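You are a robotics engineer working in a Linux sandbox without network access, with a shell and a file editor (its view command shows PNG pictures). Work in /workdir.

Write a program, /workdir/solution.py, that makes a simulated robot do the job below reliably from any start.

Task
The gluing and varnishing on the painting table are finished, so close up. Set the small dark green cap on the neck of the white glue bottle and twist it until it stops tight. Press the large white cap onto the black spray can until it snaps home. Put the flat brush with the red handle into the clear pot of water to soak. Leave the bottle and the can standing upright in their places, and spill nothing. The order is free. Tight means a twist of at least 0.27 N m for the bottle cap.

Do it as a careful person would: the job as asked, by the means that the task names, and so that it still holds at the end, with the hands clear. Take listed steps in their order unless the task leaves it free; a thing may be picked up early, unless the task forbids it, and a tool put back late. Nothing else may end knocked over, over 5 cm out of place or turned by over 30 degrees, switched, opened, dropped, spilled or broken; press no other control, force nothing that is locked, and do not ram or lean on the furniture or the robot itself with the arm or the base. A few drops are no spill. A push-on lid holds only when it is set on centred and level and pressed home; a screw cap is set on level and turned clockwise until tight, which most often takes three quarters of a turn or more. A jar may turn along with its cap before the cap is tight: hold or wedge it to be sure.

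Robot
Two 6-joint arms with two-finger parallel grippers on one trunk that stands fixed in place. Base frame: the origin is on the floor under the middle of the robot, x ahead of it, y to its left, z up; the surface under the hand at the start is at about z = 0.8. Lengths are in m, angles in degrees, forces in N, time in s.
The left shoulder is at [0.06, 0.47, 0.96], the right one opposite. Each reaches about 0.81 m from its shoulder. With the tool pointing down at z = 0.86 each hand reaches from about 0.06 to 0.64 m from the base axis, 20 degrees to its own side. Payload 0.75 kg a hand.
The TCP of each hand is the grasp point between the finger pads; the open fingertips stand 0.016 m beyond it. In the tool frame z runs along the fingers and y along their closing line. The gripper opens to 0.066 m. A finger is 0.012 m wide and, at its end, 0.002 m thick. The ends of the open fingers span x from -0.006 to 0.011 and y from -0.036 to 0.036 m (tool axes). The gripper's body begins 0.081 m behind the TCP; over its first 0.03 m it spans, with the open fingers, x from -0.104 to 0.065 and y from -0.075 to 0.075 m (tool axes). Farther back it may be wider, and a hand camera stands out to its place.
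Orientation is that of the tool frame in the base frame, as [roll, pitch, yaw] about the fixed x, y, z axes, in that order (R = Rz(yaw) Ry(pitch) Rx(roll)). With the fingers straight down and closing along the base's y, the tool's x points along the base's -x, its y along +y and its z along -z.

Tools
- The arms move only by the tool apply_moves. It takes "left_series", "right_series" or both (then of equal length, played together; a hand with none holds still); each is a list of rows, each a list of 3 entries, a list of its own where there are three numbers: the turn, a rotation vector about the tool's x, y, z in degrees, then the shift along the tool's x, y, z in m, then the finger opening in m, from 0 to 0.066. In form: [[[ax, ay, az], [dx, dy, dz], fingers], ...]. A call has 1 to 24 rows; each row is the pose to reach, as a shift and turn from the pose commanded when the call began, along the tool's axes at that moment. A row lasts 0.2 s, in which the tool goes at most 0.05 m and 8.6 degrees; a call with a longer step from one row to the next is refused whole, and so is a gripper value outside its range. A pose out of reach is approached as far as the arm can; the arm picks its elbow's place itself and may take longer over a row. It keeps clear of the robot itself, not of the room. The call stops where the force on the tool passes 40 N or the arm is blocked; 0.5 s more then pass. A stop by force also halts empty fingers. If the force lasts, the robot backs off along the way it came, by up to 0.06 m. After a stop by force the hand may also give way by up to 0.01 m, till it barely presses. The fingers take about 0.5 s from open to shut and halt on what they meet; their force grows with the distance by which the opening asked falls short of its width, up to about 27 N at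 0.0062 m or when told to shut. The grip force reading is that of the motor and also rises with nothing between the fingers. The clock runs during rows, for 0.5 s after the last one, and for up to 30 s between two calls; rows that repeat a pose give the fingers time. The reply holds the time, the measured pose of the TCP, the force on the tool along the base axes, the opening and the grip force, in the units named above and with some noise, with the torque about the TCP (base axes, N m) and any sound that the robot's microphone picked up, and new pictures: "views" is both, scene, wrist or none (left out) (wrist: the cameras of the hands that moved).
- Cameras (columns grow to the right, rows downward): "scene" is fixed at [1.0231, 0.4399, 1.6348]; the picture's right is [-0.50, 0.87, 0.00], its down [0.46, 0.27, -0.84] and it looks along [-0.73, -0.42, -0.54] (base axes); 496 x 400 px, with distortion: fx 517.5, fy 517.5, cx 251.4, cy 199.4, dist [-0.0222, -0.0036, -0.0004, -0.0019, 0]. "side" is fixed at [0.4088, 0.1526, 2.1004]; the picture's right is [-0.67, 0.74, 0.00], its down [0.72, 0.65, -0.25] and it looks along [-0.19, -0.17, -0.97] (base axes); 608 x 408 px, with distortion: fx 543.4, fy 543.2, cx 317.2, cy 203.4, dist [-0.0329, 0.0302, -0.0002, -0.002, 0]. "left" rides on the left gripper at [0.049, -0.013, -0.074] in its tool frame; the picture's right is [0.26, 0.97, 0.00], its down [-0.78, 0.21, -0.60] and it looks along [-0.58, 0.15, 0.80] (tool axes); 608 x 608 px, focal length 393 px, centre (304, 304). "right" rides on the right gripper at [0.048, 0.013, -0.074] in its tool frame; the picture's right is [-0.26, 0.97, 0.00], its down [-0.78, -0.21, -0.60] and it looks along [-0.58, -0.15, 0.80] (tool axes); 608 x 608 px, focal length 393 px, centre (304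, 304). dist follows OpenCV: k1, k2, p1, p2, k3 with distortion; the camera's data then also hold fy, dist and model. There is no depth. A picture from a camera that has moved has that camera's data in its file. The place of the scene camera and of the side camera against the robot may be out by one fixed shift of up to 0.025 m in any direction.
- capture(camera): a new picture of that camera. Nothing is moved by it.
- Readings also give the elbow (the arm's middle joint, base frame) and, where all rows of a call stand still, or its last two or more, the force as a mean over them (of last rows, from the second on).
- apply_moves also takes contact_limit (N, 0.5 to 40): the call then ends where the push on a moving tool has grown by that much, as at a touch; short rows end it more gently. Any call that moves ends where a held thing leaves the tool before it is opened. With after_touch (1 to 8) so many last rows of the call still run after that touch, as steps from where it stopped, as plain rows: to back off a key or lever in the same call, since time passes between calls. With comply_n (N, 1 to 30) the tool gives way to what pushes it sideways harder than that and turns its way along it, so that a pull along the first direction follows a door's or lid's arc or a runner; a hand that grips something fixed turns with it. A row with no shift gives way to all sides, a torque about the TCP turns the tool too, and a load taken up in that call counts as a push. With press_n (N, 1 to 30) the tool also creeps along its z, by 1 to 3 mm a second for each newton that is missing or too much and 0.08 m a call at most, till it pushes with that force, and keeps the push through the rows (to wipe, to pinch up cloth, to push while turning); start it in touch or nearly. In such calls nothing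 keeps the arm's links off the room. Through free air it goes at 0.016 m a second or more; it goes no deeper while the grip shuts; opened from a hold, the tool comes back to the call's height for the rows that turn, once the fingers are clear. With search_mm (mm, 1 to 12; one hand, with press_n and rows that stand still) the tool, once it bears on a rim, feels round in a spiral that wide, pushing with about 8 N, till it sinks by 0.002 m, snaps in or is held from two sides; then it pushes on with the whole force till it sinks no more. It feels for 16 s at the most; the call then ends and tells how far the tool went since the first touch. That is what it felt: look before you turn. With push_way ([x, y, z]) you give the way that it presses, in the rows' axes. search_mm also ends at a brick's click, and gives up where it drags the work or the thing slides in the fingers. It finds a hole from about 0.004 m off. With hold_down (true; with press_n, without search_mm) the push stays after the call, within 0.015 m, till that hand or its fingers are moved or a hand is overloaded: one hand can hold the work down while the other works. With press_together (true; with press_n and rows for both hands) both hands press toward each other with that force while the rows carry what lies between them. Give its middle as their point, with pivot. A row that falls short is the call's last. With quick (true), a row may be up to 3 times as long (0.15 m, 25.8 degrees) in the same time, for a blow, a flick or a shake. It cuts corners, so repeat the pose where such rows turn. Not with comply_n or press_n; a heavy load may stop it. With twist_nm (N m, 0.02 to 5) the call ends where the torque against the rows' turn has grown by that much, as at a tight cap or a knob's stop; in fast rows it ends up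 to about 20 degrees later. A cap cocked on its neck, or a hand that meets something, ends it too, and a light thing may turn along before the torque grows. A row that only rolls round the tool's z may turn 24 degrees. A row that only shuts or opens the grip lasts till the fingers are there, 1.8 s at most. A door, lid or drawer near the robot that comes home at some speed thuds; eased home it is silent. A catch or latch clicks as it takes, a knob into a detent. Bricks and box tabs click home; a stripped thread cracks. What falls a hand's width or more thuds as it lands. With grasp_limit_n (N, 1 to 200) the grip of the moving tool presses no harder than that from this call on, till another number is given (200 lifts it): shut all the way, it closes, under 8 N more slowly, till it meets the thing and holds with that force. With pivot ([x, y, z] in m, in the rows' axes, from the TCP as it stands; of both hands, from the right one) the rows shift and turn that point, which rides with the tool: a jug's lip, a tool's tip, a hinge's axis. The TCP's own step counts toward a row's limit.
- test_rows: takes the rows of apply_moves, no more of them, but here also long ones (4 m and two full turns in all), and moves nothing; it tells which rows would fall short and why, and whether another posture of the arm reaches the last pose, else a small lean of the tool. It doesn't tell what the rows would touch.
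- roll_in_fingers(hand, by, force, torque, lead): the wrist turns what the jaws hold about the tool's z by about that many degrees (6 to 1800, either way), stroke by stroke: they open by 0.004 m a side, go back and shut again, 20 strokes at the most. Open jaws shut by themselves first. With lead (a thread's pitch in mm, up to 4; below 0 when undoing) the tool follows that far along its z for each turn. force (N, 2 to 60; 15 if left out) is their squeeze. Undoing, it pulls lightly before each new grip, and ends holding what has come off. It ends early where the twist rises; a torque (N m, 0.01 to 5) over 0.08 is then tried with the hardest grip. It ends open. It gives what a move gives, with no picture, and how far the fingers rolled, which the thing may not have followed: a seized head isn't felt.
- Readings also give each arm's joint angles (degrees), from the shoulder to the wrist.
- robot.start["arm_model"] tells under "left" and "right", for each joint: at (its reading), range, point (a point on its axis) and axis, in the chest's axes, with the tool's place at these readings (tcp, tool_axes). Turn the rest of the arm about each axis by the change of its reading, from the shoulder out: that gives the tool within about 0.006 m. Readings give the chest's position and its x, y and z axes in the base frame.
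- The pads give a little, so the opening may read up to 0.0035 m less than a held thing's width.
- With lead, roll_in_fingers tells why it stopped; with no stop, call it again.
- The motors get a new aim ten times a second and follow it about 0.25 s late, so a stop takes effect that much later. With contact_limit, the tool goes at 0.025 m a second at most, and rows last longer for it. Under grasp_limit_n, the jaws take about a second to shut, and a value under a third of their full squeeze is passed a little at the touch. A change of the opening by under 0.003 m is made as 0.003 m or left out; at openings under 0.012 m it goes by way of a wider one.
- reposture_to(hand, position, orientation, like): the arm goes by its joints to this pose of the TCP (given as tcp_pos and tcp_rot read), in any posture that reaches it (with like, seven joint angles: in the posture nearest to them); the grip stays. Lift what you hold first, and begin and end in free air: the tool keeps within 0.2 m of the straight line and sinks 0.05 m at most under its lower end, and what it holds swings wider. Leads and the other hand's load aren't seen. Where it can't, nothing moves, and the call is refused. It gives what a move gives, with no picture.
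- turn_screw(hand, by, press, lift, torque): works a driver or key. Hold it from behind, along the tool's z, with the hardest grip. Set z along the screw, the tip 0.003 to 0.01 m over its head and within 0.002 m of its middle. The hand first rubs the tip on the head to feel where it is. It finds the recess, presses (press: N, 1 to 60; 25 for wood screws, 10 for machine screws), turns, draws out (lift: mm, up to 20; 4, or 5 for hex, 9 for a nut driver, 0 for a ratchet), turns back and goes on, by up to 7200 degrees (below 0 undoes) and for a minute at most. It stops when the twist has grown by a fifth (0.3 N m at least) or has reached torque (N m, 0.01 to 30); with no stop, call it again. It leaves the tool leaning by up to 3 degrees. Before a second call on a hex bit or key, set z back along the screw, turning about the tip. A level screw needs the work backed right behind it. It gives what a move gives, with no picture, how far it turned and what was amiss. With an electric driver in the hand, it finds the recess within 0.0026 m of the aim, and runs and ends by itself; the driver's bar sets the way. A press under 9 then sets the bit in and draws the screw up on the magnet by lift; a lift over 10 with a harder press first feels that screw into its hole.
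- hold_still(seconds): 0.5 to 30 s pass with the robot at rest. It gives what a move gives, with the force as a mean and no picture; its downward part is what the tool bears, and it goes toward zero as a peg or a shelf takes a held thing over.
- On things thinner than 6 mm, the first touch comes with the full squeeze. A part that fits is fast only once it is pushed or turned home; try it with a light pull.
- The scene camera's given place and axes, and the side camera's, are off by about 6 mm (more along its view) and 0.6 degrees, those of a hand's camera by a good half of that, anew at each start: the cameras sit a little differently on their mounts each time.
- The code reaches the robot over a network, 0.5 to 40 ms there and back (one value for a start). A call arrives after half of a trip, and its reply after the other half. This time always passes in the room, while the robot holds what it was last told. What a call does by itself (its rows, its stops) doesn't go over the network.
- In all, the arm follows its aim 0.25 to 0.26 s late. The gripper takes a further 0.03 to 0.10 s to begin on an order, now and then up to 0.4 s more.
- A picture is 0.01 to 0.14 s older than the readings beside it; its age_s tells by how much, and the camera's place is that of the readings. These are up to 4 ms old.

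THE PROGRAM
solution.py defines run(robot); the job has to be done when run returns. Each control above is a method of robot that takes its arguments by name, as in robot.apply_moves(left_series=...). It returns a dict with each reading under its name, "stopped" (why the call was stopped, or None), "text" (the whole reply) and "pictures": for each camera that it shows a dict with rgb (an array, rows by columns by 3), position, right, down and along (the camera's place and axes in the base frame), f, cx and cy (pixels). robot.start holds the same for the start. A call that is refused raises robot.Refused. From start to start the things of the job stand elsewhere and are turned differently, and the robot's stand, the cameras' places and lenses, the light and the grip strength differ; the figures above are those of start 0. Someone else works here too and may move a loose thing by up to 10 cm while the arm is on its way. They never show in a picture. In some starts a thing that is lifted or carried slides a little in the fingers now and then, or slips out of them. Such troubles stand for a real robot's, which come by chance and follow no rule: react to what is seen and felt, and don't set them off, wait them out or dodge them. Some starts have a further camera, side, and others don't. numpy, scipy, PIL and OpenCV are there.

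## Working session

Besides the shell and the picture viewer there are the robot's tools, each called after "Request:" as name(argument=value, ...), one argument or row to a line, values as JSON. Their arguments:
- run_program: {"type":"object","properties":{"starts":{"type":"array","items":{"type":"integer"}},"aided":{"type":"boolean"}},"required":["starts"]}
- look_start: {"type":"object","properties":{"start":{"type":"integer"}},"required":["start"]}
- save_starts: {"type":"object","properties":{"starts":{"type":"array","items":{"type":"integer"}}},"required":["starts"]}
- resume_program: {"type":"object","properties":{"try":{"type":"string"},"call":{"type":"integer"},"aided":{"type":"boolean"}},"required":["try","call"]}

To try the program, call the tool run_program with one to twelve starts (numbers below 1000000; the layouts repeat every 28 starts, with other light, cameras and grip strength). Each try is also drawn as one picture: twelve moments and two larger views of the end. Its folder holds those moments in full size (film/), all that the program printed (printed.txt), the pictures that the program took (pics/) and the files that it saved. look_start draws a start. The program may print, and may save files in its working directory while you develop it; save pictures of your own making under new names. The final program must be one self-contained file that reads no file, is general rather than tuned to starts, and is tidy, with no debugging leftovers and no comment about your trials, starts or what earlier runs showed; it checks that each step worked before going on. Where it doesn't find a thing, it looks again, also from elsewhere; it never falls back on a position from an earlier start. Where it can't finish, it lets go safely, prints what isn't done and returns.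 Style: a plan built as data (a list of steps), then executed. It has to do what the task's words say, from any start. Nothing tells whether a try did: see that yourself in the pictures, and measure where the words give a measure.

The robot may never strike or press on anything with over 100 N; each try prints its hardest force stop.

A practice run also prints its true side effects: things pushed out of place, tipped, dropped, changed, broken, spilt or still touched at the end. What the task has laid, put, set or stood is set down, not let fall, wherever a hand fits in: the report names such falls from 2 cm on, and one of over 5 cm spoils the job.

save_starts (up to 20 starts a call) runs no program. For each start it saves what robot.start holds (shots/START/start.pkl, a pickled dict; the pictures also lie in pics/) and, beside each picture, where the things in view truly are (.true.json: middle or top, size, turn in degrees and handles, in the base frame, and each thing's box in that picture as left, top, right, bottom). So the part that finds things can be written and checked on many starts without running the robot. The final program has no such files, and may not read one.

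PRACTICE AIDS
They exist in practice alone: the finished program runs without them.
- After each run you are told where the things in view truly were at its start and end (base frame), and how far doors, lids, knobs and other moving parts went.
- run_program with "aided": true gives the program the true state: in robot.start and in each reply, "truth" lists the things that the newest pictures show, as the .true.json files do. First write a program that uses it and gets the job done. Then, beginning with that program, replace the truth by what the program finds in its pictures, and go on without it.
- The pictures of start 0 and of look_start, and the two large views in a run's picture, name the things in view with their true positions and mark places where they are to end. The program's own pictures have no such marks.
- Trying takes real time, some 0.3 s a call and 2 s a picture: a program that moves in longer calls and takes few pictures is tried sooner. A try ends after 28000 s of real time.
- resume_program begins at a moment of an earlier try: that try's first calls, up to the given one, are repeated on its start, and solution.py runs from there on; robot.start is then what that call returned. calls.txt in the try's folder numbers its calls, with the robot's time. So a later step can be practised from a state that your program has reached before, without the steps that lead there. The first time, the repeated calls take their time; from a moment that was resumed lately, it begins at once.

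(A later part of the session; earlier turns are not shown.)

```bash
cd /workdir/dev; cat src/7_job.py
```

```text
# ---------------------------------------------------------------- the job

CAN_RIM, CAP_SEAT, CAP_TIGHT = 0.189, 0.148, 0.143  # heights of the caps' lower edges when they are on
CAP_GRIP = 0.02  # the tool's height over the bottle cap's lower edge
NECK_SHIFTS = [turn('z', 137.5 * k) @ [0.0009 * k ** 0.5, 0, 0] for k in range(14)]  # a search spiral
BRUSH_LEANS = (20, 25, 12)
BRUSH_RESTS = [(31, 0.036), (23, 0.016), (15, -0.002)]  # lean and tip's place once it is let go
WRIST_BENT_BACK = [0, 0, 0, 0, -40, 0]
STROKE = 288  # how far the wrist rolls in one go
TIGHT = 0.27  # N m
SPOT_SHIFTS = sorted((np.array([x, y, 0]) * 0.02 for x in range(-13, 8) for y in range(-13, 11)),
                     key=np.linalg.norm)


def from_above(arm, point, tilts=(0,)):
    """Ways for a hand to come down on a point: their costs and tool axes."""
    outward = bearing(point - arm.shoulder)
    return [(2e-4 * tilt + 4e-5 * abs(angle), pointing(outward + angle, tilt))
            for tilt in tilts for angle in range(-150, 151, 10)]


def brush_grasps(places, tilts):
    """Grasps across the lying brush, in its own frame, with their costs."""
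    return [(2e-4 * abs(tilt - 25) + 0.1 * abs(x - places[0]),
             Pose([x, 0, Brush.height / 2], pointing(0, tilt, roll)) @ Pose(-PAD_TIP))
            for x in places for tilt in tilts for roll in (0, 180)]


def leaning_brush(lean, ahead, height):
    """The pose, in a pot's frame, of a brush that leans back with its tip so far ahead of the middle."""
    R = turn('y', 90 - lean)
    return Pose([ahead, 0, height] - R @ Brush.TIP, R)


def placing(arm, R, point):
    """The tool pose, with axes close to R, at which the held thing stands level on a point."""
    R = swing(R @ arm.hold.axis, UP) @ R
    return Pose(point - R @ arm.hold.p, R)


def backward(pose):
    """The level direction of the hand's camera side."""
    return unit(np.cross(pose.R[:, 1], -UP))


def best_arm(arms, plan):
    """The arm for which plan(arm) finds the best move, or None."""
    scores = {}
    for arm in arms:
        with suppress(Trouble):
            scores[arm] = plan(arm).score
    return max(scores, key=scores.get, default=None)


class Job(Scene):
    def __init__(self, robot):
        super().__init__(robot)
        self.can, self.can_cap, self.bottle, self.bottle_cap, self.pot, self.brush = (
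            self.things[name] for name in ('can', 'can cap', 'bottle', 'bottle cap', 'pot', 'brush'))
        self.twister = None  # the arm that screws the bottle cap on
        self.is_tight = False

    # Moving a thing to where there is room to work on it

    def is_on_table(self, thing, shift):
        """Whether a thing can be shifted so without coming close to the table's edge."""
        return shift[0] >= min(0, self.table_edge + 0.015 - self.cloud(thing)[:, 0].min())

    def low_way(self, arm, thing, spot):
        """Shifts that take a thing to a spot, just above the table."""
        obstacles, shift = self.obstacles(arm, thing), (spot - thing.pose.p) * [1, 1, 0]
        cloud = thing.pose(thing.shape.points[::3])
        room = min(0.012, 0.8 * obstacles.gaps(cloud).min())
        for height, bend in product((0.012, 0.04), (0, 0.05, -0.05, 0.1, -0.1)):
            middle = shift / 2 + bend * unit(np.cross(UP, shift))
            way = [height * UP, height * UP + middle, height * UP + shift, shift]
            if (self.is_on_table(thing, np.minimum(middle, shift))
                    and obstacles.gaps(cloud + polyline(way, 0.01)[0][:, None]).min() > room):
                return way
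        raise Trouble(f'there is no clear way for the {thing.name}')

    def plan_carry(self, arm, thing, spot):
        """A grasp with which the brush or the bottle can be carried to a spot."""
        if thing is self.brush:
            grasps = [(cost, thing.pose @ grasp)
                      for cost, grasp in brush_grasps((-0.05, 0.015, 0.045), range(-40, 41, 20))]
        else:
            top = thing.pose.p + UP * (thing.shape.height - 0.009)
            grasps = [(cost, Pose(top, R) @ Pose(-PAD_END))
                      for cost, R in from_above(arm, top, (0, 12, 24, 36, 48))]
        way = [0.025 * UP, 0 * UP, *self.low_way(arm, thing, spot)]
        options = [(cost, [grasp.shifted(shift) for shift in way]) for cost, grasp in grasps]
        move = self.obstacles(arm, thing, opening=SMALL_OPENING).choose(options)
        return replace(move, poses=move.poses[:2])

    def carry(self, arm, thing, spot):
        """Move a thing in short stages, so that it is lifted again if it sinks in the jaws."""
        self.pick_up(arm, thing, lambda: self.plan_carry(arm, thing, spot), SMALL_OPENING, 0.012)
        thing.home = thing.home or thing.pose
        way = self.low_way(arm, thing, spot)[:-1]
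        for shift in (way[0], *polyline(way, 0.04)[0], way[-1]):
            arm.reach(thing.pose.shifted(shift) @ arm.hold.inverse(), 0.4, 0.004)
            self.check_hold(arm, self.snap(arm))
        thing.pose = Pose([*spot[:2], thing.pose.p[2]], thing.pose.R)
        self.set_down(arm)
        self.confirm(arm, thing)

    def make_room(self, thing, suits, arms):
        """Unless suits(room) holds where a thing is, carry it to the nearest spot where it does."""
        here = thing.pose

        def suits_at(shift, room):
            thing.pose = here.shifted(shift)
            suitable, thing.pose = suits(room), here
            return suitable

        if suits(0.012):
            return
        for room, farthest in ((0.018, 0.15), (0.014, 0.3), (LEAST_ROOM, 0.3)):
            for shift in SPOT_SHIFTS:
                if (np.linalg.norm(shift) <= farthest and self.is_on_table(thing, shift)
                        and suits_at(shift, room)):
                    if not shift.any():
                        return
                    carrier = best_arm(arms, lambda arm: self.plan_carry(arm, thing, here.p + shift))
                    if carrier:
                        self.carry(carrier, thing, here.p + shift)
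                        if not suits(LEAST_ROOM):
                            raise Trouble(f'the {thing.name} came to stand off its new spot')
                        return
        raise Trouble(f'there is no spot with room to work on the {thing.name}')

    # Both caps

    def offer_cap(self, arm, vessel, height):
        """Bring the held cap, level and centred, down to a height on its vessel."""
        def plan():
            tilt = turn('y', np.degrees(np.arcsin(arm.hold.axis[0])))
            points = [vessel.pose.p + UP * z for z in (vessel.shape.height + 0.015, height)]
            options = [(cost, [placing(arm, R @ tilt, point) for point in points])
                       for cost, R in from_above(arm, vessel.pose.p)]
            return self.obstacles(arm, vessel).choose(options)

        self.deliver(arm, vessel, plan)

    @staticmethod
    def depth(arm, vessel):
        """The height of the held cap's lower edge on its vessel."""
        return (arm.pose @ arm.hold).p[2] - vessel.pose.p[2]

    def leave_cap(self, arm, vessel, height):
        """Let go of the cap and see that it stays on. It is part of the vessel from then on."""
        cap, place = arm.held, arm.held.pose
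        capped = vessel.shape.with_cap(cap.shape, height)
        arm.press(1, 5)
        self.let_go(arm, 0.05, UP)
        del self.things[cap.name]
        view = self.snap(arm)
        if self.presence(vessel, view, capped) < max(GLIMPSED, self.presence(vessel, view, vessel.shape)):
            self.things[cap.name], cap.pose = cap, place
            raise Trouble(f'the {cap.name} did not stay on')
        vessel.shape, cap.on_table = capped, False

    # The spray can

    def take_can_cap(self):
        """The cap is nearly as wide as the jaws, so they sweep onto it from the side."""
        arm, cap = self.nearest_arm(self.can_cap.pose.p), self.can_cap
        over_can = self.can.pose.p + UP * 0.33
        for tilt in range(0, 61, 10):
            posture = arm.solve(Pose(over_can, pointing(bearing(over_can - arm.shoulder), tilt)))
            if posture is not None and arm.at_ease(posture):
                break

        def plan():
            point, options = cap.pose.p + UP * 0.042, []
            for cost, R in from_above(arm, point, [tilt, tilt + 15, tilt + 30]):
                grasp = Pose(point, R) @ Pose(-PAD_MIDDLE)
                beside = grasp.shifted(0.03 * backward(grasp))
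                options.append((cost, [beside.shifted(0.04 * UP), beside, grasp]))
            return self.obstacles(arm, cap, opening=FULLY_OPEN).choose(options)

        self.pick_up(arm, cap, plan, FULLY_OPEN)

    def press_can_cap(self):
        arm = self.bearer(self.can_cap)
        arm.reports = ''
        self.offer_cap(arm, self.can, CAN_RIM + 0.008)
        arm.press_until(lambda: 'snap' in arm.reports or self.depth(arm, self.can) < CAN_RIM - 0.012,
                        range(2, 25, 2))
        if 'snap' not in arm.reports:
            raise Trouble('the can cap did not snap home')
        self.leave_cap(arm, self.can, CAN_RIM)

    # The brush

    def plan_dip(self, arm, hold, leans=BRUSH_LEANS, step=5):
        """The brush goes in at the pot's middle and ends leaning away from the hand."""
        pot, options = self.pot, []
        for angle, lean in product(range(-150, 151, step), leans):
            frame = Pose(pot.pose.p, turn('z', bearing(arm.shoulder - pot.pose.p) + angle))
            stances = (leaning_brush(lean, 0, pot.shape.height + 0.02),
                       leaning_brush(lean, (lean - 5) / 1000, 0.011))
            options.append((6e-5 * abs(angle) + 1e-3 * abs(lean - leans[0]),
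                            [frame @ stance @ hold.inverse() for stance in stances]))
        return self.obstacles(arm, self.brush, opening=SMALL_OPENING).choose(options)

    def dipping_grasps(self, arm):
        """The grasps on the handle with which this arm can dip the brush."""
        options = []
        for cost, grasp in brush_grasps((-0.05, -0.065), range(0, 51, 10)):
            with suppress(Trouble):
                room = self.plan_dip(arm, grasp.inverse(), BRUSH_LEANS[:1], 15).room
                options.append((cost + max(AMPLE_ROOM - room, 0), grasp))
        return options

    def take_brush(self):
        brush, grasps = self.brush, {arm: self.dipping_grasps(arm) for arm in self.arms}

        def plan(arm, room=LEAST_ROOM):
            options = [(cost, [(brush.pose @ grasp).shifted(0.025 * UP), brush.pose @ grasp])
                       for cost, grasp in grasps[arm]]
            return self.obstacles(arm, brush, opening=SMALL_OPENING).choose(options, least=room)

        self.make_room(brush, lambda room: best_arm(self.arms, lambda arm: plan(arm, room)), self.arms)
        arm = best_arm(self.arms, plan) or self.nearest_arm(brush.pose.p)
        self.park(self.partner(arm))
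        self.pick_up(arm, brush, lambda: plan(arm), SMALL_OPENING, 0.04)

    def dip_brush(self):
        arm, brush = self.bearer(self.brush), self.brush
        self.deliver(arm, self.pot, lambda: self.plan_dip(arm, arm.hold))
        self.let_go(arm, 0.06)
        frame = Pose(self.pot.pose.p, turn('z', bearing(brush.pose.R[:, 0])))
        view, spread = self.snap(arm), np.array([0.003, 0.003, 0.002, 2, 2, 12])
        brush.pose, support = best_fit(
            track(brush.shape, frame, spread, view, leaning_brush(lean, ahead, 0.006))
            for lean, ahead in BRUSH_RESTS)
        if support < SEEN or not brush.shape.has_colour([view], brush.pose):
            self.search([brush])
        if brush.pose.p[2] < TABLE + 0.05:
            raise Trouble('the brush does not stand in the pot')
        brush.on_table = False

    # The glue bottle

    def plan_cap_grasp(self, arm):
        point = self.bottle_cap.pose.p + UP * CAP_GRIP
        options = [(cost, [Pose(point + 0.02 * UP, R), Pose(point, R)])
                   for cost, R in from_above(arm, point)]
        return self.obstacles(arm, self.bottle_cap, opening=SMALL_OPENING).choose(options)

    def plan_side_grasp(self, arm, least=LEAST_ROOM):
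        point, options = self.bottle.pose.p + UP * 0.078, []
        for angle in range(-40, 41, 8):
            grasp = Pose(point, pointing(bearing(point - arm.shoulder) + angle, 82))
            grasp = grasp @ Pose(-PAD_MIDDLE + [0, 0, 0.004])
            options.append((1e-4 * abs(angle), [grasp @ Pose([0, 0, -0.06]), grasp]))
        obstacles = self.obstacles(arm, self.bottle, self.bottle_cap, opening=FULLY_OPEN)
        return obstacles.choose(options, WRIST_BENT_BACK, least)

    def plan_screwing(self, arm):
        """Come down on the cap with the wrist wound up and with room for a whole stroke."""
        point = self.bottle.pose.p + UP * (CAP_SEAT + CAP_GRIP)
        R = pointing(bearing(point - arm.shoulder), 0, -STROKE / 2 - 6)
        poses = [Pose(point + 0.025 * UP, R)] + [Pose(point, R @ turn('z', roll))
                                                 for roll in np.linspace(0, STROKE + 12, 4)]
        move = self.obstacles(arm, self.bottle, opening=SMALL_OPENING).choose([(0, poses)])
        return replace(move, poses=poses[:2])

    def bring_bottle(self):
        """Have the bottle stand where one hand can hold it while the other screws the cap on."""
        arm = self.twister = self.nearest_arm(self.bottle.pose.p)

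        def suits(room):
            with suppress(Trouble):
                self.plan_side_grasp(self.partner(arm), room)
                return self.plan_screwing(arm).room > room and (
                    not self.bottle_cap.on_table or self.plan_cap_grasp(arm).room > room)

        self.make_room(self.bottle, suits, [arm])

    def take_bottle_cap(self):
        arm = self.twister
        self.pick_up(arm, self.bottle_cap, lambda: self.plan_cap_grasp(arm), SMALL_OPENING)

    def set_bottle_cap(self):
        arm, bottle = self.twister, self.bottle
        self.offer_cap(arm, bottle, bottle.shape.height + 0.003)
        centred = arm.pose
        for shift in NECK_SHIFTS:
            arm.reach(centred.shifted(shift), 0.3, 0.0007)
            if arm.press_until(lambda: self.depth(arm, bottle) < CAP_SEAT + 0.004, (2, 3, 4)):
                return self.leave_cap(arm, bottle, CAP_SEAT)
            arm.reach(centred.shifted(shift + 0.003 * UP), 0.3)
        raise Trouble('the bottle cap did not slip over the neck')

    def hold_bottle(self):
        arm = self.partner(self.twister)
        self.close_on(arm, self.bottle, lambda: self.plan_side_grasp(arm), FULLY_OPEN)

    def screw_bottle_cap(self):
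        """Turn the cap stroke by stroke until it is tight. The pads slip before the thread can suffer."""
        arm, twists = self.twister, []
        self.close_on(arm, self.bottle, lambda: self.plan_screwing(arm), SMALL_OPENING)
        start = arm.pose
        for stroke in range(1, 6):
            for _ in range(8):
                arm.press(5, 4, arm.clockwise(STROKE / 8))
                if self.partner(arm).is_empty():
                    raise Trouble('the bottle gave way while its cap was turned')
                twists.append(arm.moment[2])
                friction = min(np.median(twists), 0.15)
                if twists[-1] - friction > TIGHT + 0.05:
                    arm.press(5, 3, arm.clockwise(12))
                    self.bottle.shape = SHAPES['bottle'].with_cap(SHAPES['bottle cap'], CAP_TIGHT)
                    self.is_tight = True
                    return
            arm.jaws(SMALL_OPENING)
            arm.roll(-STROKE)
            arm.reach(start.shifted(-0.002 * min(stroke, 2) * UP), 0.3, 0.001)
            arm.jaws(0.0)
        raise Trouble('the bottle cap did not get tight')

    def release_bottle(self):
        self.let_go(self.twister)
        self.let_go(self.partner(self.twister), 0.07)
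        self.confirm(self.twister, self.bottle)

    def return_bottle(self):
        if self.bottle.home and has_moved(self.bottle.home, self.bottle.pose, 0.015):
            if not (self.is_tight or self.bottle_cap.on_table):
                raise Trouble('the bottle cannot be carried by a loose cap')
            self.carry(self.twister, self.bottle, self.bottle.home.p)
```

```bash
cd /workdir/dev; cat src/6_scene.py; cat src/8_plan.py
```

```text
# ---------------------------------------------------------------- the scene

SURVEY = np.array([[72, 14, 50, -26, 114, -10], [52, -8, 90, -30, 102, -42],
                   [60, -28, 104, -28, 95, -62], [2, -30, 100, 25, 98, -85],
                   [10, 13, 58, 31, 108, -125], [28, 15, 55, 31, 112, 100],
                   [30, -20, 92, 0, 106, 45]], float)
PARKED = SURVEY[-1]
OTHER_ANGLES = np.array([[0, 0, 0, 0, 0, 0], [7, 0, 0, 0, -10, 25], [-7, 0, 0, 0, -10, -25]])
WORK_AREA = block((0.25, 0.55, -0.3, 0.3, 0), (0.25, 0.55, -0.3, 0.3, 0), 0.02)
GLIMPSED, SEEN, SURELY_SEEN = 0.3, 0.42, 0.55  # shares of an outline that have to lie on edges
SMALL_OPENING = 0.048  # for the bottle's neck, its cap and the brush
VANTAGE_SHIFTS = np.array([(x, y, z) for x in np.linspace(-0.15, 0.15, 13)
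                           for y in np.linspace(-0.15, 0.15, 13) for z in (0.03, 0.06, 0.1, 0.14)])
VANTAGE_TURNS = [(yaw, pitch) for yaw in (0, 45, -45, 90, -90) for pitch in (0, 25, -25, 50, -50)]
SLIP = np.array([0.005, 0.001, 0.005, 1, 5, 1])  # how a thing may have shifted and turned in the jaws


def has_moved(before, after, tolerance=0.008):
    step = before.offset_to(after)
    return np.linalg.norm(step[:3] * [1, 1, 0.5]) > tolerance or np.linalg.norm(step[3:]) > 5


class Thing:
    def __init__(self, name):
        self.name, self.shape = name, SHAPES[name]
        self.pose = None  # while it is held: where it is to be set down
        self.home = None  # where it was before the robot moved it
        self.on_table = True

    @property
    def spread(self):
        """How far it may be from where it was last seen."""
        return np.array([0.006, 0.006, 0.0015, 0, 0, 4 * (len(self.shape.yaws) > 1)])


class Scene:
    """Where the things and the arms are, and how to look for them and get to them."""

    def __init__(self, robot):
        self.robot = robot
        self.arms = self.left, self.right = Arm(robot, 'left'), Arm(robot, 'right')
        self.things = {name: Thing(name) for name in SHAPES}
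        self.table_edge = None
        self.angles = cycle(OTHER_ANGLES)

    def bearer(self, thing):
        return next((arm for arm in self.arms if arm.held is thing), None)

    def pose_of(self, thing):
        arm = self.bearer(thing)
        return arm.pose @ arm.hold if arm else thing.pose

    def cloud(self, thing):
        pose = self.pose_of(thing)
        return pose(thing.shape.points) if pose else WORK_AREA + UP * (TABLE + thing.shape.height)

    def others(self, *things):
        return [other for other in self.things.values() if other not in things]

    def partner(self, arm):
        return self.left if arm is self.right else self.right

    def nearest_arm(self, point):
        return min(self.arms, key=lambda arm: np.linalg.norm(point - arm.shoulder))

    def obstacles(self, arm, *spared, opening=None):
        """What is in an arm's way. The spared things do not count, be they held or not."""
        clouds = [self.cloud(thing) for thing in self.others(arm.held, *spared)]
        load = arm.load[:0] if arm.held in spared else arm.load
        return Obstacles(arm, clouds, self.partner(arm), opening or arm.width, load)

    def travel(self, arm, posture):
        arm.sweep(self.obstacles(arm).route(posture))

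    def highest_first(self):
        return sorted(self.arms, key=lambda arm: -arm.pose.p[2])

    def park(self, *arms):
        for arm in arms or self.highest_first():
            if np.abs(arm.q - PARKED).max() > 10:
                self.travel(arm, PARKED)

    # Looking

    def snap(self, arm):
        view = View(arm, self.robot.capture(camera=arm.name)['pictures'][arm.name])
        view.cover_fingers()
        return view

    def unhidden(self, view, thing):
        """A copy of the view without what stands between the camera and a thing."""
        def distance(other):
            return np.linalg.norm((self.pose_of(other).p - view.pose.p)[:2])

        view, partner = copy(view), self.partner(view.arm)
        view.free = view.free.copy()
        for other in self.others(thing):
            pose = self.pose_of(other)
            if pose and not other.shape.clear and (other is view.arm.held or (
                    thing.pose and other.shape.height > 0.1 and distance(other) < distance(thing))):
                view.cover(other.shape.points, pose)
        if partner.opening == 0:
            for finger in both_fingers(FINGER, partner.width):
                view.cover(finger, partner.pose)
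        return view

    def locate(self, thing, views):
        """Find a thing anywhere on the table; tell whether it was seen."""
        views = [self.unhidden(view, thing) for view in views]
        guesses = [guess for guess in candidates(thing.shape, views)
                   if guess.p[0] > self.table_edge and thing.shape.has_colour(views, guess)]
        for poses, needed in (([thing.pose] * bool(thing.pose), SURELY_SEEN),
                              (guesses, SEEN), ([thing.pose] * bool(thing.pose), GLIMPSED)):
            pose, support = best_fit(fit_shape(thing.shape, pose, thing.spread, views) for pose in poses)
            if support >= needed:
                thing.pose = pose
                return True
        return False

    def spot(self, thing, view):
        """Look for a thing close to its place; tell whether it was seen."""
        pose, support = track(thing.shape, thing.pose, thing.spread, self.unhidden(view, thing))
        surprise = sum(has_moved(thing.pose, pose, tolerance) for tolerance in (0.003, 0.008))
        if support < (GLIMPSED, SEEN, SURELY_SEEN)[surprise]:
            return False
        thing.pose = pose
        return True

    def confirm(self, arm, thing):
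        """Make sure that a thing that was just let go stands on the table."""
        if not self.spot(thing, self.snap(arm)):
            self.search([thing])

    def presence(self, thing, view, shape):
        """How well a view bears out that a thing of this shape stands in the thing's place."""
        pose, support = track(shape, thing.pose, thing.spread / 3, self.unhidden(view, thing))
        return 0.0 if has_moved(thing.pose, pose) else support

    def look_around(self):
        """Views of the table from both hands, at new angles each time."""
        views, angles = [], next(self.angles)
        for arm in self.arms:
            self.park(self.partner(arm))
            for posture in SURVEY + angles:
                self.travel(arm, posture)
                views.append(self.snap(arm))
        self.park()
        return views

    def locate_all(self, views):
        """Bring the places of all things on the table up to date; return those that were seen."""
        return [thing for thing in self.others(self.left.held, self.right.held)
                if thing.on_table and self.locate(thing, views)]

    def survey(self):
        """Look at the table from all sides, calibrate the arms and find the things."""
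        views = [View(arm, self.robot.start['pictures'][arm.name]) for arm in self.arms]
        views += self.look_around()
        for arm in self.arms:
            calibrate_camera(arm, [view for view in views if view.arm is arm])
        for view in views:
            view.cover_fingers()
        calibrate_joints(self.arms, views)
        self.table_edge = table_edge(views)
        self.locate_all(views)

    def search(self, things):
        """Look all over the table once more for these things."""
        seen = self.locate_all(self.look_around())
        missing = [thing.name for thing in things if thing.on_table and thing not in seen]
        if missing:
            raise Trouble('did not find the ' + ' and the '.join(missing))

    def vantage(self, arm, thing, move):
        """A posture close to a move's start from which the hand's camera sees the top of a thing."""
        mask = View(arm, self.robot.start['pictures'][arm.name])
        mask.cover_fingers(arm.width)
        mask.cover(arm.load, mask.tool)
        goal = move.poses[0]
        top = thing.pose(np.vstack([points[::3] for points, _ in thing.shape.marks
                                    if points[0, 2] > thing.shape.height - 0.045]))
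        options = []
        for yaw, pitch in VANTAGE_TURNS:
            R = turn('z', yaw) @ goal.R @ turn('y', pitch)
            pixels = mask.project((top - goal.p - VANTAGE_SHIFTS[:, None]) @ R, mask.tool)
            shares = mask.look_up(mask.free, pixels).mean(1)
            costs = (0.15 * (1 - shares) + 0.2 * np.linalg.norm(VANTAGE_SHIFTS, axis=1)
                     + 2e-4 * abs(yaw) + 5e-4 * abs(pitch))
            options += [(cost, [Pose(goal.p + shift, R), goal])
                        for cost, shift in zip(costs[shares > 0.5], VANTAGE_SHIFTS[shares > 0.5])]
        return self.obstacles(arm).choose(options, move.posture).posture

    def approach(self, arm, thing, plan):
        """Go close to a thing and make sure of its place.

        plan() gives the move to be made there. Its poses are returned in the thing's frame: those
        of the tool or, if the hand holds something, those of its load.
        """
        searches = 0
        for _ in range(5):
            move, before, hold = plan(), thing.pose, arm.hold if arm.held else Pose()
            self.travel(arm, self.vantage(arm, thing, move))
            view = self.snap(arm)
            slid = arm.held and self.check_hold(arm, view)
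            if not self.spot(thing, view):
                searches += 1
                if searches > 1 or self.partner(arm).opening == 0:
                    break
                self.search([thing])
            elif not slid and not has_moved(before, thing.pose):
                return [before.inverse() @ pose @ hold for pose in move.poses]
        raise Trouble(f'could not make sure where the {thing.name} is')

    # Handling

    def close_on(self, arm, thing, plan, opening):
        """Close the jaws on a thing. plan() gives the poses that lead up to the grasp."""
        if arm.opening != opening:
            arm.jaws(opening)
        *lead, short, grasp = self.approach(arm, thing, plan)
        for pose in (*lead, short):
            arm.reach(thing.pose @ pose, 0.5)
        if not self.spot(thing, self.snap(arm)):
            raise Trouble(f'the {thing.name} is not where it was')
        arm.reach(thing.pose @ short, 0.3, 0.0007)
        arm.reach(thing.pose @ grasp, 0.25)
        arm.jaws(0.0)
        if not -0.008 < arm.width - thing.shape.width_at(grasp) < 0.005:
            raise Trouble(f'the jaws missed the {thing.name}')

    def pick_up(self, arm, thing, plan, opening, height=0.025):
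        self.close_on(arm, thing, plan, opening)
        arm.held, arm.hold = thing, arm.pose.inverse() @ thing.pose
        arm.reach(arm.pose.shifted(height * UP), 0.4)
        self.check_hold(arm, self.snap(arm))

    def check_hold(self, arm, view):
        """See how the held thing sits in the jaws now; tell whether it has slid."""
        shape = arm.held.shape
        (pose, support), tilted = (
            best_fit(track(shape, view.tool, SLIP * [k, 1, k, 1, k * give, 1], view, arm.hold)
                     for k in (1, 2.5)) for give in (0.02, 1))
        if tilted[1] > support and angle_between(tilted[0].axis, pose.axis) > shape.false_tilt:
            pose, support = tilted
        if support < SEEN or arm.is_empty():
            raise Trouble(f'the {arm.held.name} does not sit properly in the jaws')
        before, arm.hold = arm.hold, view.tool.inverse() @ pose
        return has_moved(before, arm.hold, 0.004)

    def deliver(self, arm, thing, plan):
        """Take the held thing to another one, by way of the two poses that plan() gives."""
        for _ in range(3):
            above, goal = self.approach(arm, thing, plan)
            arm.reach(thing.pose @ above @ arm.hold.inverse(), 0.6)
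            view = self.snap(arm)
            if self.check_hold(arm, view):
                continue
            in_sight = self.unhidden(view, thing).trace(thing.shape.outline, thing.pose)[0]
            if len(in_sight) < 100 or self.presence(thing, view, thing.shape) > GLIMPSED:
                return arm.reach(thing.pose @ goal @ arm.hold.inverse(), 0.3, 0.0007)
        raise Trouble(f'could not line the {arm.held.name} up with the {thing.name}')

    def set_down(self, arm):
        """Lower the held thing to its place on the table and let go of it."""
        thing, place = arm.held, arm.held.pose
        with suppress(Trouble):
            self.check_hold(arm, self.snap(arm))
        arm.reach(place.shifted(0.003 * UP) @ arm.hold.inverse(), 0.4)
        arm.slide(arm.pose.shifted(-0.005 * UP), 0.15)
        self.let_go(arm, way=UP)
        thing.pose = place

    def let_go(self, arm, distance=0.04, way=None):
        """Open the jaws and draw the fingers back, along their length unless a way is given."""
        start = arm.pose
        if arm.held:
            arm.held.pose = start @ arm.hold
        arm.held = None
        arm.jaws(SMALL_OPENING if arm.width < 0.035 else FULLY_OPEN)
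        way = -start.axis if way is None else way
        for inward in (0, 0.4, 1):
            goal = start.shifted(distance * (way + inward * unit(arm.shoulder - start.p)))
            if arm.line(arm.q, goal) is not None:
                return arm.reach(goal, 0.3, 0.005)

    def put_back(self, arm):
        """Take the held thing out of where it is and set it down where it came from."""
        goal = arm.held.pose @ arm.hold.inverse()
        if np.linalg.norm((goal.p - arm.pose.p)[:2]) > 0.02:
            with suppress(Trouble):
                for _ in range(7):
                    if self.obstacles(arm).clearance([arm.q], 0.03) < 0.015:
                        arm.reach(arm.pose.shifted(0.02 * UP), 0.4)
            move = self.obstacles(arm).choose([(0, [goal.shifted(0.04 * UP), goal])], least=0)
            self.travel(arm, move.posture)
        self.set_down(arm)

    def make_safe(self):
        """Empty both hands without dropping anything, and take them out of the way."""
        for arm in self.highest_first():
            if arm.held and not arm.is_empty():
                with suppress(Trouble):
                    self.put_back(arm)
            if arm.held and not arm.is_empty():
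                with suppress(Trouble):
                    arm.lower_to_touch()
            if arm.is_empty():
                arm.held = None
            if arm.opening == 0 or self.obstacles(arm).clearance([arm.q]) < 0.015:
                self.let_go(arm, 0.06)
        self.park()


# ---------------------------------------------------------------- the plan

@dataclass
class Task:
    goal: str
    things: list  # whose places have to be known
    steps: list
    after: str = ''  # a goal that has to be reached first


SURVEYED, CAP_SET = 'survey the table', 'set the green cap on the glue bottle'
PLAN = [
    Task(SURVEYED, [], [Job.survey]),
    Task('press the white cap onto the spray can', ['can', 'can cap'],
         [Job.take_can_cap, Job.press_can_cap], after=SURVEYED),
    Task('put the brush into the pot', ['pot', 'brush'],
         [Job.park, Job.take_brush, Job.dip_brush], after=SURVEYED),
    Task(CAP_SET, ['bottle', 'bottle cap'],
         [Job.park, Job.bring_bottle, Job.take_bottle_cap, Job.set_bottle_cap], after=SURVEYED),
    Task('twist the green cap tight', ['bottle'],
         [Job.park, Job.hold_bottle, Job.screw_bottle_cap, Job.release_bottle], after=CAP_SET),
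    Task('put the glue bottle back in its place', ['bottle'], [Job.park, Job.return_bottle], after=SURVEYED),
    Task('take the hands clear', [], [Job.park]),
]
ATTEMPTS = 6


def carry_out(job, task):
    """Run a task's steps. After trouble, empty the hands, look at the table afresh and begin again."""
    things = [job.things[name] for name in task.things]
    for attempt in range(ATTEMPTS):
        try:
            if things and (attempt or not all(thing.pose for thing in things)):
                job.search(things)
            for step in task.steps:
                step(job)
            return True
        except (Trouble, job.robot.Refused) as trouble:
            print(f'Trouble while trying to {task.goal}: {trouble}.')
        try:
            job.make_safe()
        except (Trouble, job.robot.Refused) as trouble:
            print(f'Trouble while backing off: {trouble}.')
    return False


def run(robot):
    job, undone = Job(robot), []
    for task in PLAN:
        if task.after in undone or not carry_out(job, task):
            undone.append(task.goal)
    print('Not done: ' + '; '.join(undone) + '.' if undone else 'The painting table is closed up.')
```

```bash
cd /workdir/dev; cat src/1_geometry.py src/2_arm.py
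```

```text
"""Close up the painting table: cap the spray can and the glue bottle, and put the brush to soak.

The hand cameras survey the table, which also calibrates both arms. Each thing is then found by
fitting its outline to the pictures, and looked at again from close by before it is touched.
Lengths are in metres, angles in degrees, forces in newtons.
"""
from contextlib import suppress
from copy import copy
from dataclasses import dataclass, replace
from functools import cache
from itertools import combinations, cycle, islice, product

import cv2
import numpy as np
from scipy.spatial import cKDTree
from scipy.spatial.transform import Rotation

TABLE = 0.8
UP = np.array([0.0, 0.0, 1.0])


class Trouble(Exception):
    """A step did not work."""


# ---------------------------------------------------------------- geometry

def unit(v):
    return v / np.maximum(np.linalg.norm(v, axis=-1, keepdims=True), 1e-12)


def turn(axis, degrees):
    """Rotation matrices about the x, y or z axis."""
    angle = np.radians(degrees)
    k = 'xyz'.index(axis)
    i, j = (k + 1) % 3, (k + 2) % 3
    R = np.zeros(np.shape(angle) + (3, 3))
    R[..., k, k] = 1
    R[..., i, i] = R[..., j, j] = np.cos(angle)
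    R[..., j, i], R[..., i, j] = np.sin(angle), -np.sin(angle)
    return R


def from_rotvec(v):
    return Rotation.from_rotvec(v, degrees=True).as_matrix()


def to_rotvec(R):
    return Rotation.from_matrix(R).as_rotvec(degrees=True)


def swing(a, b):
    """The least rotation that takes direction a to direction b."""
    return Rotation.align_vectors([b], [a])[0].as_matrix()


def angle_between(a, b):
    return np.degrees(np.arccos(np.clip(unit(a) @ unit(b), -1, 1)))


def bearing(v):
    return np.degrees(np.arctan2(v[1], v[0]))


def pointing(heading, tilt=0.0, roll=0.0):
    """Tool axes: fingers down, leant by tilt toward heading, then rolled about themselves."""
    return turn('z', heading) @ turn('y', 180 - tilt) @ turn('z', roll)


class Pose:
    """A place p with axes R; both may have a leading batch axis."""

    def __init__(self, p=(0, 0, 0), R=np.eye(3)):
        self.p, self.R = np.array(p, float), np.array(R, float)

    @property
    def axis(self):
        return self.R[..., 2]

    def __call__(self, points):
        """Take an array of points from this frame into its parent."""
        return np.asarray(points) @ self.R.swapaxes(-1, -2) + self.p[..., None, :]

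    def __matmul__(self, other):
        return Pose(self.p + self.R @ other.p, self.R @ other.R)

    def inverse(self):
        return Pose(-self.R.T @ self.p, self.R.T)

    def shifted(self, shift):
        return Pose(self.p + shift, self.R)

    def nudged(self, six):
        """Shift and turn along the pose's own axes."""
        return self @ Pose(six[:3], from_rotvec(six[3:]))

    def offset_to(self, other):
        """The shift and turn, along the pose's own axes, that lead to another pose."""
        step = self.inverse() @ other
        return np.r_[step.p, to_rotvec(step.R)]


def jacobian(function, x, step=1e-3):
    value = function(x)
    return value, np.stack([(function(x + d) - value) / step for d in np.eye(len(x)) * step], -1)


def robust_step(x, residual, slope, scale, noise):
    """One Gauss-Newton step that ignores residuals far over scale; x has a unit normal prior."""
    weight = 1 / (1 + (residual / scale) ** 2) ** 2 / noise ** 2
    normal = slope.T @ (slope * weight[:, None]) + np.eye(len(x))
    return x - np.linalg.solve(normal, slope.T @ (weight * residual) + x)


def block(near, far, spacing=0.009):
    """Points on a solid between two rectangles, each given as (x0, x1, y0, y1, z)."""
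    near, far = np.array(near), np.array(far)
    span = np.maximum(near[[1, 3]] - near[[0, 2]], far[[1, 3]] - far[[0, 2]])
    counts = np.ceil(np.abs(np.r_[span, far[4] - near[4]]) / spacing).astype(int) + 1
    grid = np.stack(np.meshgrid(*[np.linspace(0, 1, n) for n in counts]), -1).reshape(-1, 3)
    u, v, w = grid[((grid == 0) | (grid == 1)).any(1)].T
    x0, x1, y0, y1, z = (near + w[:, None] * (far - near)).T
    return np.c_[x0 + u * (x1 - x0), y0 + v * (y1 - y0), z]


# ---------------------------------------------------------------- the arms

UPPER_ARM, ELBOW_OFFSET, FOREARM, HAND_LENGTH = 0.3, 0.06, 0.3, 0.1997
LINK_RADIUS = 0.035
JOINT_LOW = np.array([-170, -98, 8, -165, -98, -165])
JOINT_HIGH = np.array([170, 65, 172, 165, 120, 165])
FRICTION_BAND = np.array([0.04, 0.85, 0.2, 0.08, 0.2, 0.06])  # how far a joint trails its command
JOINT_LEVERS = np.radians([0.6, 0.6, 0.5, 0.2, 0.25, 0.12])  # the hand's travel for each degree
WRIST_TO_TOOL = turn('y', 90)
STRAIGHT_WRIST = 12  # within this bend of the wrist, rows cannot steer the arm
FULLY_OPEN = 0.066
PLATFORM_EDGE, PLATFORM_TOP = 0.195, 0.825
LEAST_ROOM, AMPLE_ROOM, SAFE_ROOM = 0.007, 0.025, 0.05

# The hand in its tool frame: finger rail, motor, the two cameras and the wrist.
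HAND_BODY = np.vstack([block((*face, z0), (*face, z1), 0.012) for face, z0, z1 in [
    ((-0.017, 0.021, -0.076, 0.076), -0.097, -0.073),
    ((-0.040, 0.018, -0.020, 0.020), -0.135, -0.097),
    ((-0.115, -0.060, -0.023, 0.023), -0.140, -0.095),
    ((0.042, 0.063, -0.027, 0.027), -0.093, -0.070),
    ((-0.022, 0.022, -0.022, 0.022), -0.200, -0.135)]])
# One finger, with its pad in the plane y = 0.
FINGER_BASE = (-0.021, 0.021, 0.0, 0.032)
FINGER = np.vstack([block((*FINGER_BASE, -0.05), (-0.003, 0.007, 0.0, 0.002, 0.016)),
                    block((*FINGER_BASE, -0.073), (*FINGER_BASE, -0.05), 0.012)])
FINGER_OUTLINE = np.array([[13.7, 15.45, -15.2], [7.4, 2.1, 16.0], [7.4, 0.07, 16.0],
                           [-2.3, -0.04, 15.85], [-17.15, 4.05, -25.2]]) / 1000
PAD_MIDDLE, PAD_END, PAD_TIP = np.array([[0.0025, 0.0, z] for z in (0.0, 0.009, 0.0115)])


def both_fingers(points, opening):
    """Points of one finger, placed on both sides of the jaws."""
    one = points + [0, opening / 2, 0]
    return [one, one * [1, -1, 1]]


class Arm:
    """One arm. Its joint angles q are the true ones: the readings plus the calibrated offsets."""

    def __init__(self, robot, name):
        self.robot, self.name = robot, name
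        self.side = 1 if name == 'left' else -1
        self.shoulder = np.array([0.06, 0.47 * self.side, 0.96])
        self.offsets = np.zeros(6)
        self.opening = FULLY_OPEN
        self.reports = ''  # the words of its replies
        self.held = self.hold = None  # the thing in the jaws and its pose in the tool frame
        self.read(robot.start)
        self.command = self.reading
        self.slack = np.zeros(6)  # where each command stands within its joint's friction band
        self.camera_as_read = self.frames(self.reading)[0].inverse() @ camera_pose(
            robot.start['pictures'][name])
        self.camera = self.camera_as_read

    # Kinematics

    def frames(self, q):
        """The tool's pose, the elbow and the wrist centre at these joint angles."""
        q = np.moveaxis(np.asarray(q, float), -1, 0)
        waist = turn('z', -self.side * q[0])
        elbow = self.shoulder + waist @ turn('y', q[1]) @ [ELBOW_OFFSET, 0, UPPER_ARM]
        forearm = waist @ turn('y', q[1] + q[2] - 90)
        wrist = elbow + FOREARM * forearm[..., 0]
        R = (forearm @ turn('x', -self.side * q[3]) @ turn('y', q[4])
             @ turn('x', -self.side * q[5]) @ WRIST_TO_TOOL)
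        return Pose(wrist + HAND_LENGTH * R[..., 2], R), elbow, wrist

    def solve(self, pose, near=None):
        """Joint angles for a pose, with the wrist bent the way that is nearer to near, or None."""
        near = [0, 0, 0, 0, 90, 0] if near is None else near
        x, y, z = pose.p - HAND_LENGTH * pose.axis - self.shoulder
        upper, kink = np.hypot(UPPER_ARM, ELBOW_OFFSET), np.arctan2(ELBOW_OFFSET, UPPER_ARM)
        cosine = (x * x + y * y + z * z - upper ** 2 - FOREARM ** 2) / (2 * upper * FOREARM)
        if abs(cosine) > 0.97:
            return None
        bend = np.arccos(cosine)
        lean = np.arctan2(np.hypot(x, y), z) - np.arctan2(
            FOREARM * np.sin(bend), upper + FOREARM * cosine)
        waist, shoulder, elbow = np.degrees([np.arctan2(y, x), lean - kink, bend + kink])
        M = (turn('z', waist) @ turn('y', shoulder + elbow - 90)).T @ pose.R @ WRIST_TO_TOOL.T
        choices = [np.r_[waist, shoulder, elbow, np.degrees([
            np.arctan2(s * M[1, 0], -s * M[2, 0]), s * np.arccos(np.clip(M[0, 0], -1, 1)),
            np.arctan2(s * M[0, 1], s * M[0, 2])])] for s in (1, -1)]
        choices = np.array(choices) * [-self.side, 1, 1, -self.side, 1, -self.side]
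        q = min(choices, key=lambda q: np.abs(q - near)[3:5].sum())
        return q if np.all(q >= JOINT_LOW) and np.all(q <= JOINT_HIGH) else None

    def sharpen(self, q, pose):
        """Refine coarse joint readings with the finer reading of the tool's pose."""
        weight = np.array([2e4, 2e4, 2e4, 30, 30, 30])
        error, slope = jacobian(lambda a: weight * pose.offset_to(self.frames(a)[0]), q)
        return q - np.linalg.solve(slope.T @ slope + 30 * np.eye(6), slope.T @ error)

    def line(self, start, goal, spacing=0.01):
        """Joint angles along a straight move from posture start to pose goal, or None."""
        origin = self.frames(start)[0]
        six = origin.offset_to(goal)
        count = int(max(np.linalg.norm(six[:3]) / spacing, np.linalg.norm(six[3:]) / 3)) + 1
        path = [start]
        for k in range(1, count + 1):
            q = self.solve(origin.nudged(six * k / count), path[-1])
            if q is None or np.abs(q - path[-1]).max() > 25:
                return None
            path.append(q)

    def at_ease(self, q):
        """Whether postures keep away from the joints' limits and from a straight wrist or elbow."""
        return bool(np.all((q > JOINT_LOW + [6, 6, 22, 6, 6, 6]) & (q < JOINT_HIGH - 6))
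                    and np.all(np.abs(q[..., 4]) > STRAIGHT_WRIST + 3))

    def stopovers(self, start, goal):
        """Easy postures in front of the robot, round the way between two others and mostly higher up."""
        dice, count = np.random.default_rng(0), 250
        share, scale = dice.uniform([-0.3, 0.1], [1.3, 1.8], (count, 2)).T[..., None]
        scatter = dice.normal([0, -12, 2, 0, 8, 0], [8, 9, 10, 15, 15, 25], (count, 6))
        return [q for q in start + share.clip(0, 1) * (goal - start) + scale * scatter
                if self.at_ease(q) and q[1] > -40 and q[2] < 125 and self.frames(q)[0].p[0] > 0.2]

    def link_points(self, q):
        """Points along the middle of the upper arm and the forearm."""
        _, elbow, wrist = self.frames(q)
        share = np.linspace(0, 1, 12)[:, None]
        elbow, wrist = elbow[..., None, :], wrist[..., None, :]
        return np.concatenate([elbow + share * (end - elbow) for end in (self.shoulder, wrist)], -2)

    # Readings

    def read(self, reply):
        def get(key):
            return np.array(reply[f'{self.name}_{key}'], float)
        R = Rotation.from_euler('xyz', get('tcp_rot'), degrees=True).as_matrix()
        self.reading = self.sharpen(np.delete(get('joint angles'), 2), Pose(get('tcp_pos'), R))
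        self.width = float(get('gripper_width'))
        self.force, self.moment = get('wrist_force'), get('moment')

    @property
    def q(self):
        return self.reading + self.offsets

    @property
    def pose(self):
        return self.frames(self.q)[0]

    @property
    def load(self):
        """Points of the held thing in the tool frame."""
        return self.hold(self.held.shape.points) if self.held else np.zeros((0, 3))

    def is_empty(self):
        return self.width < 0.005

    # Motion

    def note(self, reply, command=None):
        """Take in the reply to a move, and the joint command that it ended on if that is known."""
        lag = lag_before = self.command - self.reading
        self.read(reply)
        self.reports += reply['text']
        if command is not None and not reply['stopped']:
            lag = np.clip(command - self.reading, -3, 3)
        self.command = self.reading + lag
        self.slack = np.clip(self.slack + lag - lag_before, -FRICTION_BAND, FRICTION_BAND)

    def play(self, commands, **options):
        """Send up to 24 joint commands as rows."""
        base = self.frames(self.command)[0]
        steps = [base.offset_to(self.frames(command)[0]) for command in commands]
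        rows = [[six[3:].tolist(), six[:3].tolist(), self.opening] for six in steps]
        reply = self.robot.apply_moves(**{f'{self.name}_series': rows}, **options)
        self.note(reply, None if 'press_n' in options else commands[-1])
        if reply['stopped']:
            raise Trouble(reply['stopped'])

    def reposture(self, q):
        """Go to a posture by the joints."""
        command = self.command + q - self.q
        pose = self.frames(command)[0]
        reply = self.robot.reposture_to(
            hand=self.name, position=pose.p.tolist(), like=np.insert(command, 2, 0).tolist(),
            orientation=Rotation.from_matrix(pose.R).as_euler('xyz', degrees=True).tolist())
        self.note(reply, command)
        if reply['stopped'] or np.abs(self.q - q).max() > 15:
            raise Trouble(f'the {self.name} arm did not get to its new posture')

    def follow(self, path, pace=1.0):
        """Move along a path of postures, easing in and out and leading each joint's friction."""
        path = np.vstack([self.q, path[1:]])
        tool = self.frames(path)[0]
        turned = np.linalg.norm(to_rotvec(tool.R[:-1].swapaxes(1, 2) @ tool.R[1:]), axis=1)
        moved = np.linalg.norm(np.diff(tool.p, axis=0), axis=1)
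        swung = np.abs(np.diff(path, axis=0)).max(1)
        rows = np.max([moved / 0.018, turned / 4.2, swung / 5], axis=0) / pace
        rows = np.r_[0, np.cumsum(rows + 1e-9)]
        phase = np.linspace(0, 1, int(rows[-1]) + 2)
        marks = rows[-1] * (phase - 0.6 * np.sin(2 * np.pi * phase) / (2 * np.pi))
        postures = np.stack([np.interp(marks, rows, joint) for joint in path.T], 1)
        aims, slack = [self.q + self.slack], self.slack
        for previous, q in zip(postures, postures[1:]):
            slack = np.clip(slack + 8 * (q - previous), -FRICTION_BAND, FRICTION_BAND)
            aims.append(q + slack)
        for first in range(0, len(aims) - 1, 24):
            part = np.array(aims[first:first + 25])
            self.play(self.command + part[1:] - part[0])
            if np.linalg.norm(self.frames(part[-1])[0].p - self.pose.p) > 0.045:
                raise Trouble(f'the {self.name} arm fell short')

    def sweep(self, path):
        """Follow a long path, which may lead through postures with a straight wrist."""
        straight = np.abs(path[:, 4]) < STRAIGHT_WRIST
        first = np.r_[straight, True].argmax()
        if first > 1:
            self.follow(path[:first])
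        if first < len(path):
            last = first + np.r_[~straight[first:-1], True].argmax()
            self.reposture(path[last])
            if last < len(path) - 1:
                self.sweep(path[last:])

    def slide(self, goal, pace=1.0):
        """Move straight to a pose."""
        path = self.line(self.q, goal)
        if path is None:
            raise Trouble(f'the {self.name} arm cannot make the move')
        self.follow(path, pace)

    def reach(self, goal, pace=1.0, tolerance=0.002):
        """Move straight to a pose through free air and settle there.

        The big joints stick too much for fine moves, so the wrist takes out the last sideways
        error, with a little roll to and fro that works it loose.
        """
        for attempt in range(3):
            if attempt and np.linalg.norm(goal.p - self.pose.p) < 0.002:
                break
            self.slide(goal, pace)
        for _ in range(4):
            pose, _, wrist = self.frames(self.q)
            if np.linalg.norm(np.cross(goal.p - pose.p, pose.axis)) < tolerance:
                break
            R = swing(pose.axis, unit(goal.p - wrist)) @ pose.R
            q = self.solve(Pose(wrist + HAND_LENGTH * R[:, 2], R), self.q)
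            if q is not None:
                self.follow([self.q, q + [0, 0, 0, 0, 0, 3.5], q])

    def jaws(self, opening):
        self.opening = opening
        self.play([self.command] * 3)

    def clockwise(self, degrees):
        """The change of the joints that turns the tool clockwise about its fingers."""
        return np.array([0, 0, 0, 0, 0, -self.side * degrees])

    def roll(self, degrees):
        for _ in range(2):
            self.play(np.linspace(self.command, self.command + self.clockwise(degrees / 2), 9)[1:])

    def press(self, force, rows=8, change=0.0):
        """Push straight down, while the joints' commands change by so much."""
        commands = np.linspace(self.command, self.command + change, rows + 1)[1:]
        self.play(commands, press_n=force, push_way=(-self.frames(self.command)[0].R[2]).tolist())

    def press_until(self, done, forces):
        """Push down harder and harder, taking back what the soft joints give way to the side."""
        start = self.pose
        for force in forces:
            q = self.solve(Pose([*start.p[:2], self.pose.p[2]], start.R), self.q)
            self.press(force, change=0.0 if q is None else q - self.q)
            if done():
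                return True
        return False

    def lower_to_touch(self):
        """Go down until the hand or its load bears on something."""
        for _ in range(8):
            height = self.pose.p[2]
            self.press(2, 24)
            if height - self.pose.p[2] < 0.01:
                return


@dataclass
class Move:
    """Poses to pass through, the posture at the first of them, and the room on the way."""
    poses: list
    posture: np.ndarray
    room: float
    score: float = 0.0


class Obstacles:
    """What an arm has to keep clear of: points on things and on the other arm, and the furniture."""

    def __init__(self, arm, clouds, other, opening, load):
        self.arm, self.ends = arm, np.vstack([*both_fingers(FINGER, opening), load])
        other_hand = other.pose(np.vstack([HAND_BODY, *both_fingers(FINGER, other.width)]))
        self.solids = cKDTree(np.vstack([other_hand, *clouds]), balanced_tree=False)
        self.links = cKDTree(other.link_points(other.q))

    def gaps(self, points, radius=0.0):
        """How far balls round these points are from the nearest obstacle, up to the safe margin."""
        solids, links = (tree.query(points, distance_upper_bound=SAFE_ROOM + girth)[0] - girth
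                         for tree, girth in ((self.solids, radius), (self.links, radius + LINK_RADIUS)))
        return np.minimum(solids, links).clip(None, SAFE_ROOM)

    @staticmethod
    def headroom(points):
        """Each point's distance from the table top and from the robot's platform."""
        beyond = np.maximum(points[..., [0, 2]] - [PLATFORM_EDGE, PLATFORM_TOP], 0)
        return np.minimum(points[..., 2] - TABLE, np.linalg.norm(beyond, axis=-1))

    def clearance(self, path, dip=0.0, stride=1):
        """The room that arm, hand and load have at each posture of a path.

        The fingers and the load may come closer to the table by dip.
        """
        tool, links = self.arm.frames(path)[0], self.arm.link_points(path)
        body, ends = tool(HAND_BODY[::stride]), tool(self.ends[::stride])
        return np.min([room.min(1) for room in (
            self.gaps(body), self.gaps(ends), self.gaps(links, LINK_RADIUS), self.headroom(body),
            self.headroom(ends) + dip, self.headroom(links) - LINK_RADIUS)], axis=0)

    def rate(self, poses, near, needed):
        """The straight move through poses, if the arm can make it with the needed room."""
        arm = self.arm
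        last = arm.solve(poses[-1], near)
        if last is None or not arm.at_ease(last) or self.clearance([last], 0.03, 5) <= needed:
            return None
        path = [arm.solve(poses[0], near)]
        for pose in poses[1:]:
            leg = None if path[-1] is None else arm.line(path[-1], pose, 0.025)
            path.extend([None] if leg is None else leg[1:])
        if path[-1] is None or not arm.at_ease(np.array(path)):
            return None
        reserve = 0.0007 * (min(q[2] for q in path) - 20)  # a stretched arm is clumsy
        for stride in (7, 1):
            room = min(reserve, self.clearance(path, 0.03, stride).min())
            if room <= needed:
                return None
        return Move(poses, path[0], room)

    def choose(self, options, near=None, least=LEAST_ROOM):
        """Of (cost, poses) pairs, take a cheap one with ample room."""
        best = None
        for cost, poses in sorted(options, key=lambda option: option[0]):
            needed = max(least, best.score + cost) if best else least
            if needed >= AMPLE_ROOM:
                break
            move = self.rate(poses, near, needed)
            if move:
                best = replace(move, score=min(move.room, AMPLE_ROOM) - cost)
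        if best is None:
            raise Trouble(f'the {self.arm.name} hand has no room to work')
        return best

    def way_up(self, q, high):
        """Postures that lead straight up from q without losing room: to the top if high, else to more room."""
        pose, path = self.arm.frames(q)[0], [q]
        for height in np.arange(0.02, 0.25, 0.02):
            q = self.arm.solve(pose.shifted(height * UP), path[-1])
            if q is None or np.abs(q - path[-1]).max() > 15 or abs(q[4]) < STRAIGHT_WRIST + 3:
                break
            path.append(q)
        room = self.clearance(path).clip(None, 0.04)
        room = room[np.minimum.accumulate(room) > room[0] - 0.003]
        return path[:len(room) if high else room.argmax() + 1]

    def way_across(self, start, goal, wanted):
        """A short path between two postures, by up to two stopovers, with the wanted room; or None."""
        def span(change):
            return np.linalg.norm(change * JOINT_LEVERS, axis=-1)

        def leg(i, j):
            return np.linspace(stops[i], stops[j], int(lengths[i, j] / 0.015) + 2)

        @cache
        def is_free(i, j):
            path = leg(i, j)
            needed = np.minimum(wanted, (at_ends + 3 * wanted * span(path[:, None] - stops[:2])).min(1))
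            return all(np.all(self.clearance(path[::k], stride=k) >= needed[::k]) for k in (5, 1))

        stops = np.array([start, goal, *self.arm.stopovers(start, goal)])
        lengths, at_ends = span(stops[:, None] - stops), self.clearance(stops[:2]) - 0.003
        costs = lengths[0, :, None] + lengths + lengths[1] + 0.3 * (lengths > 0)
        detours = np.transpose(np.unravel_index(costs.argsort(None), costs.shape)).tolist()
        for i, j in islice(((i, j) for i, j in detours if is_free(0, i) and is_free(j, 1)), 100):
            if is_free(i, j):
                return [*leg(0, i), *leg(i, j), *leg(j, 1)]
        return None

    def route(self, goal):
        """A path of postures from the present one to goal that keeps well clear between its ends."""
        for wanted, high in product((0.035, 0.02, 0.01), (False, True)):
            rise, descent = self.way_up(self.arm.q, high), self.way_up(goal, high)[::-1]
            across = self.way_across(rise[-1], descent[0], wanted)
            if across:
                return np.array([*rise, *across, *descent])
        raise Trouble(f'the {self.arm.name} arm has no clear way')


def camera_pose(picture):
    axes = np.array([picture['right'], picture['down'], picture['along']], float).T
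    return Pose(picture['position'], Rotation.from_matrix(axes).as_matrix())
```

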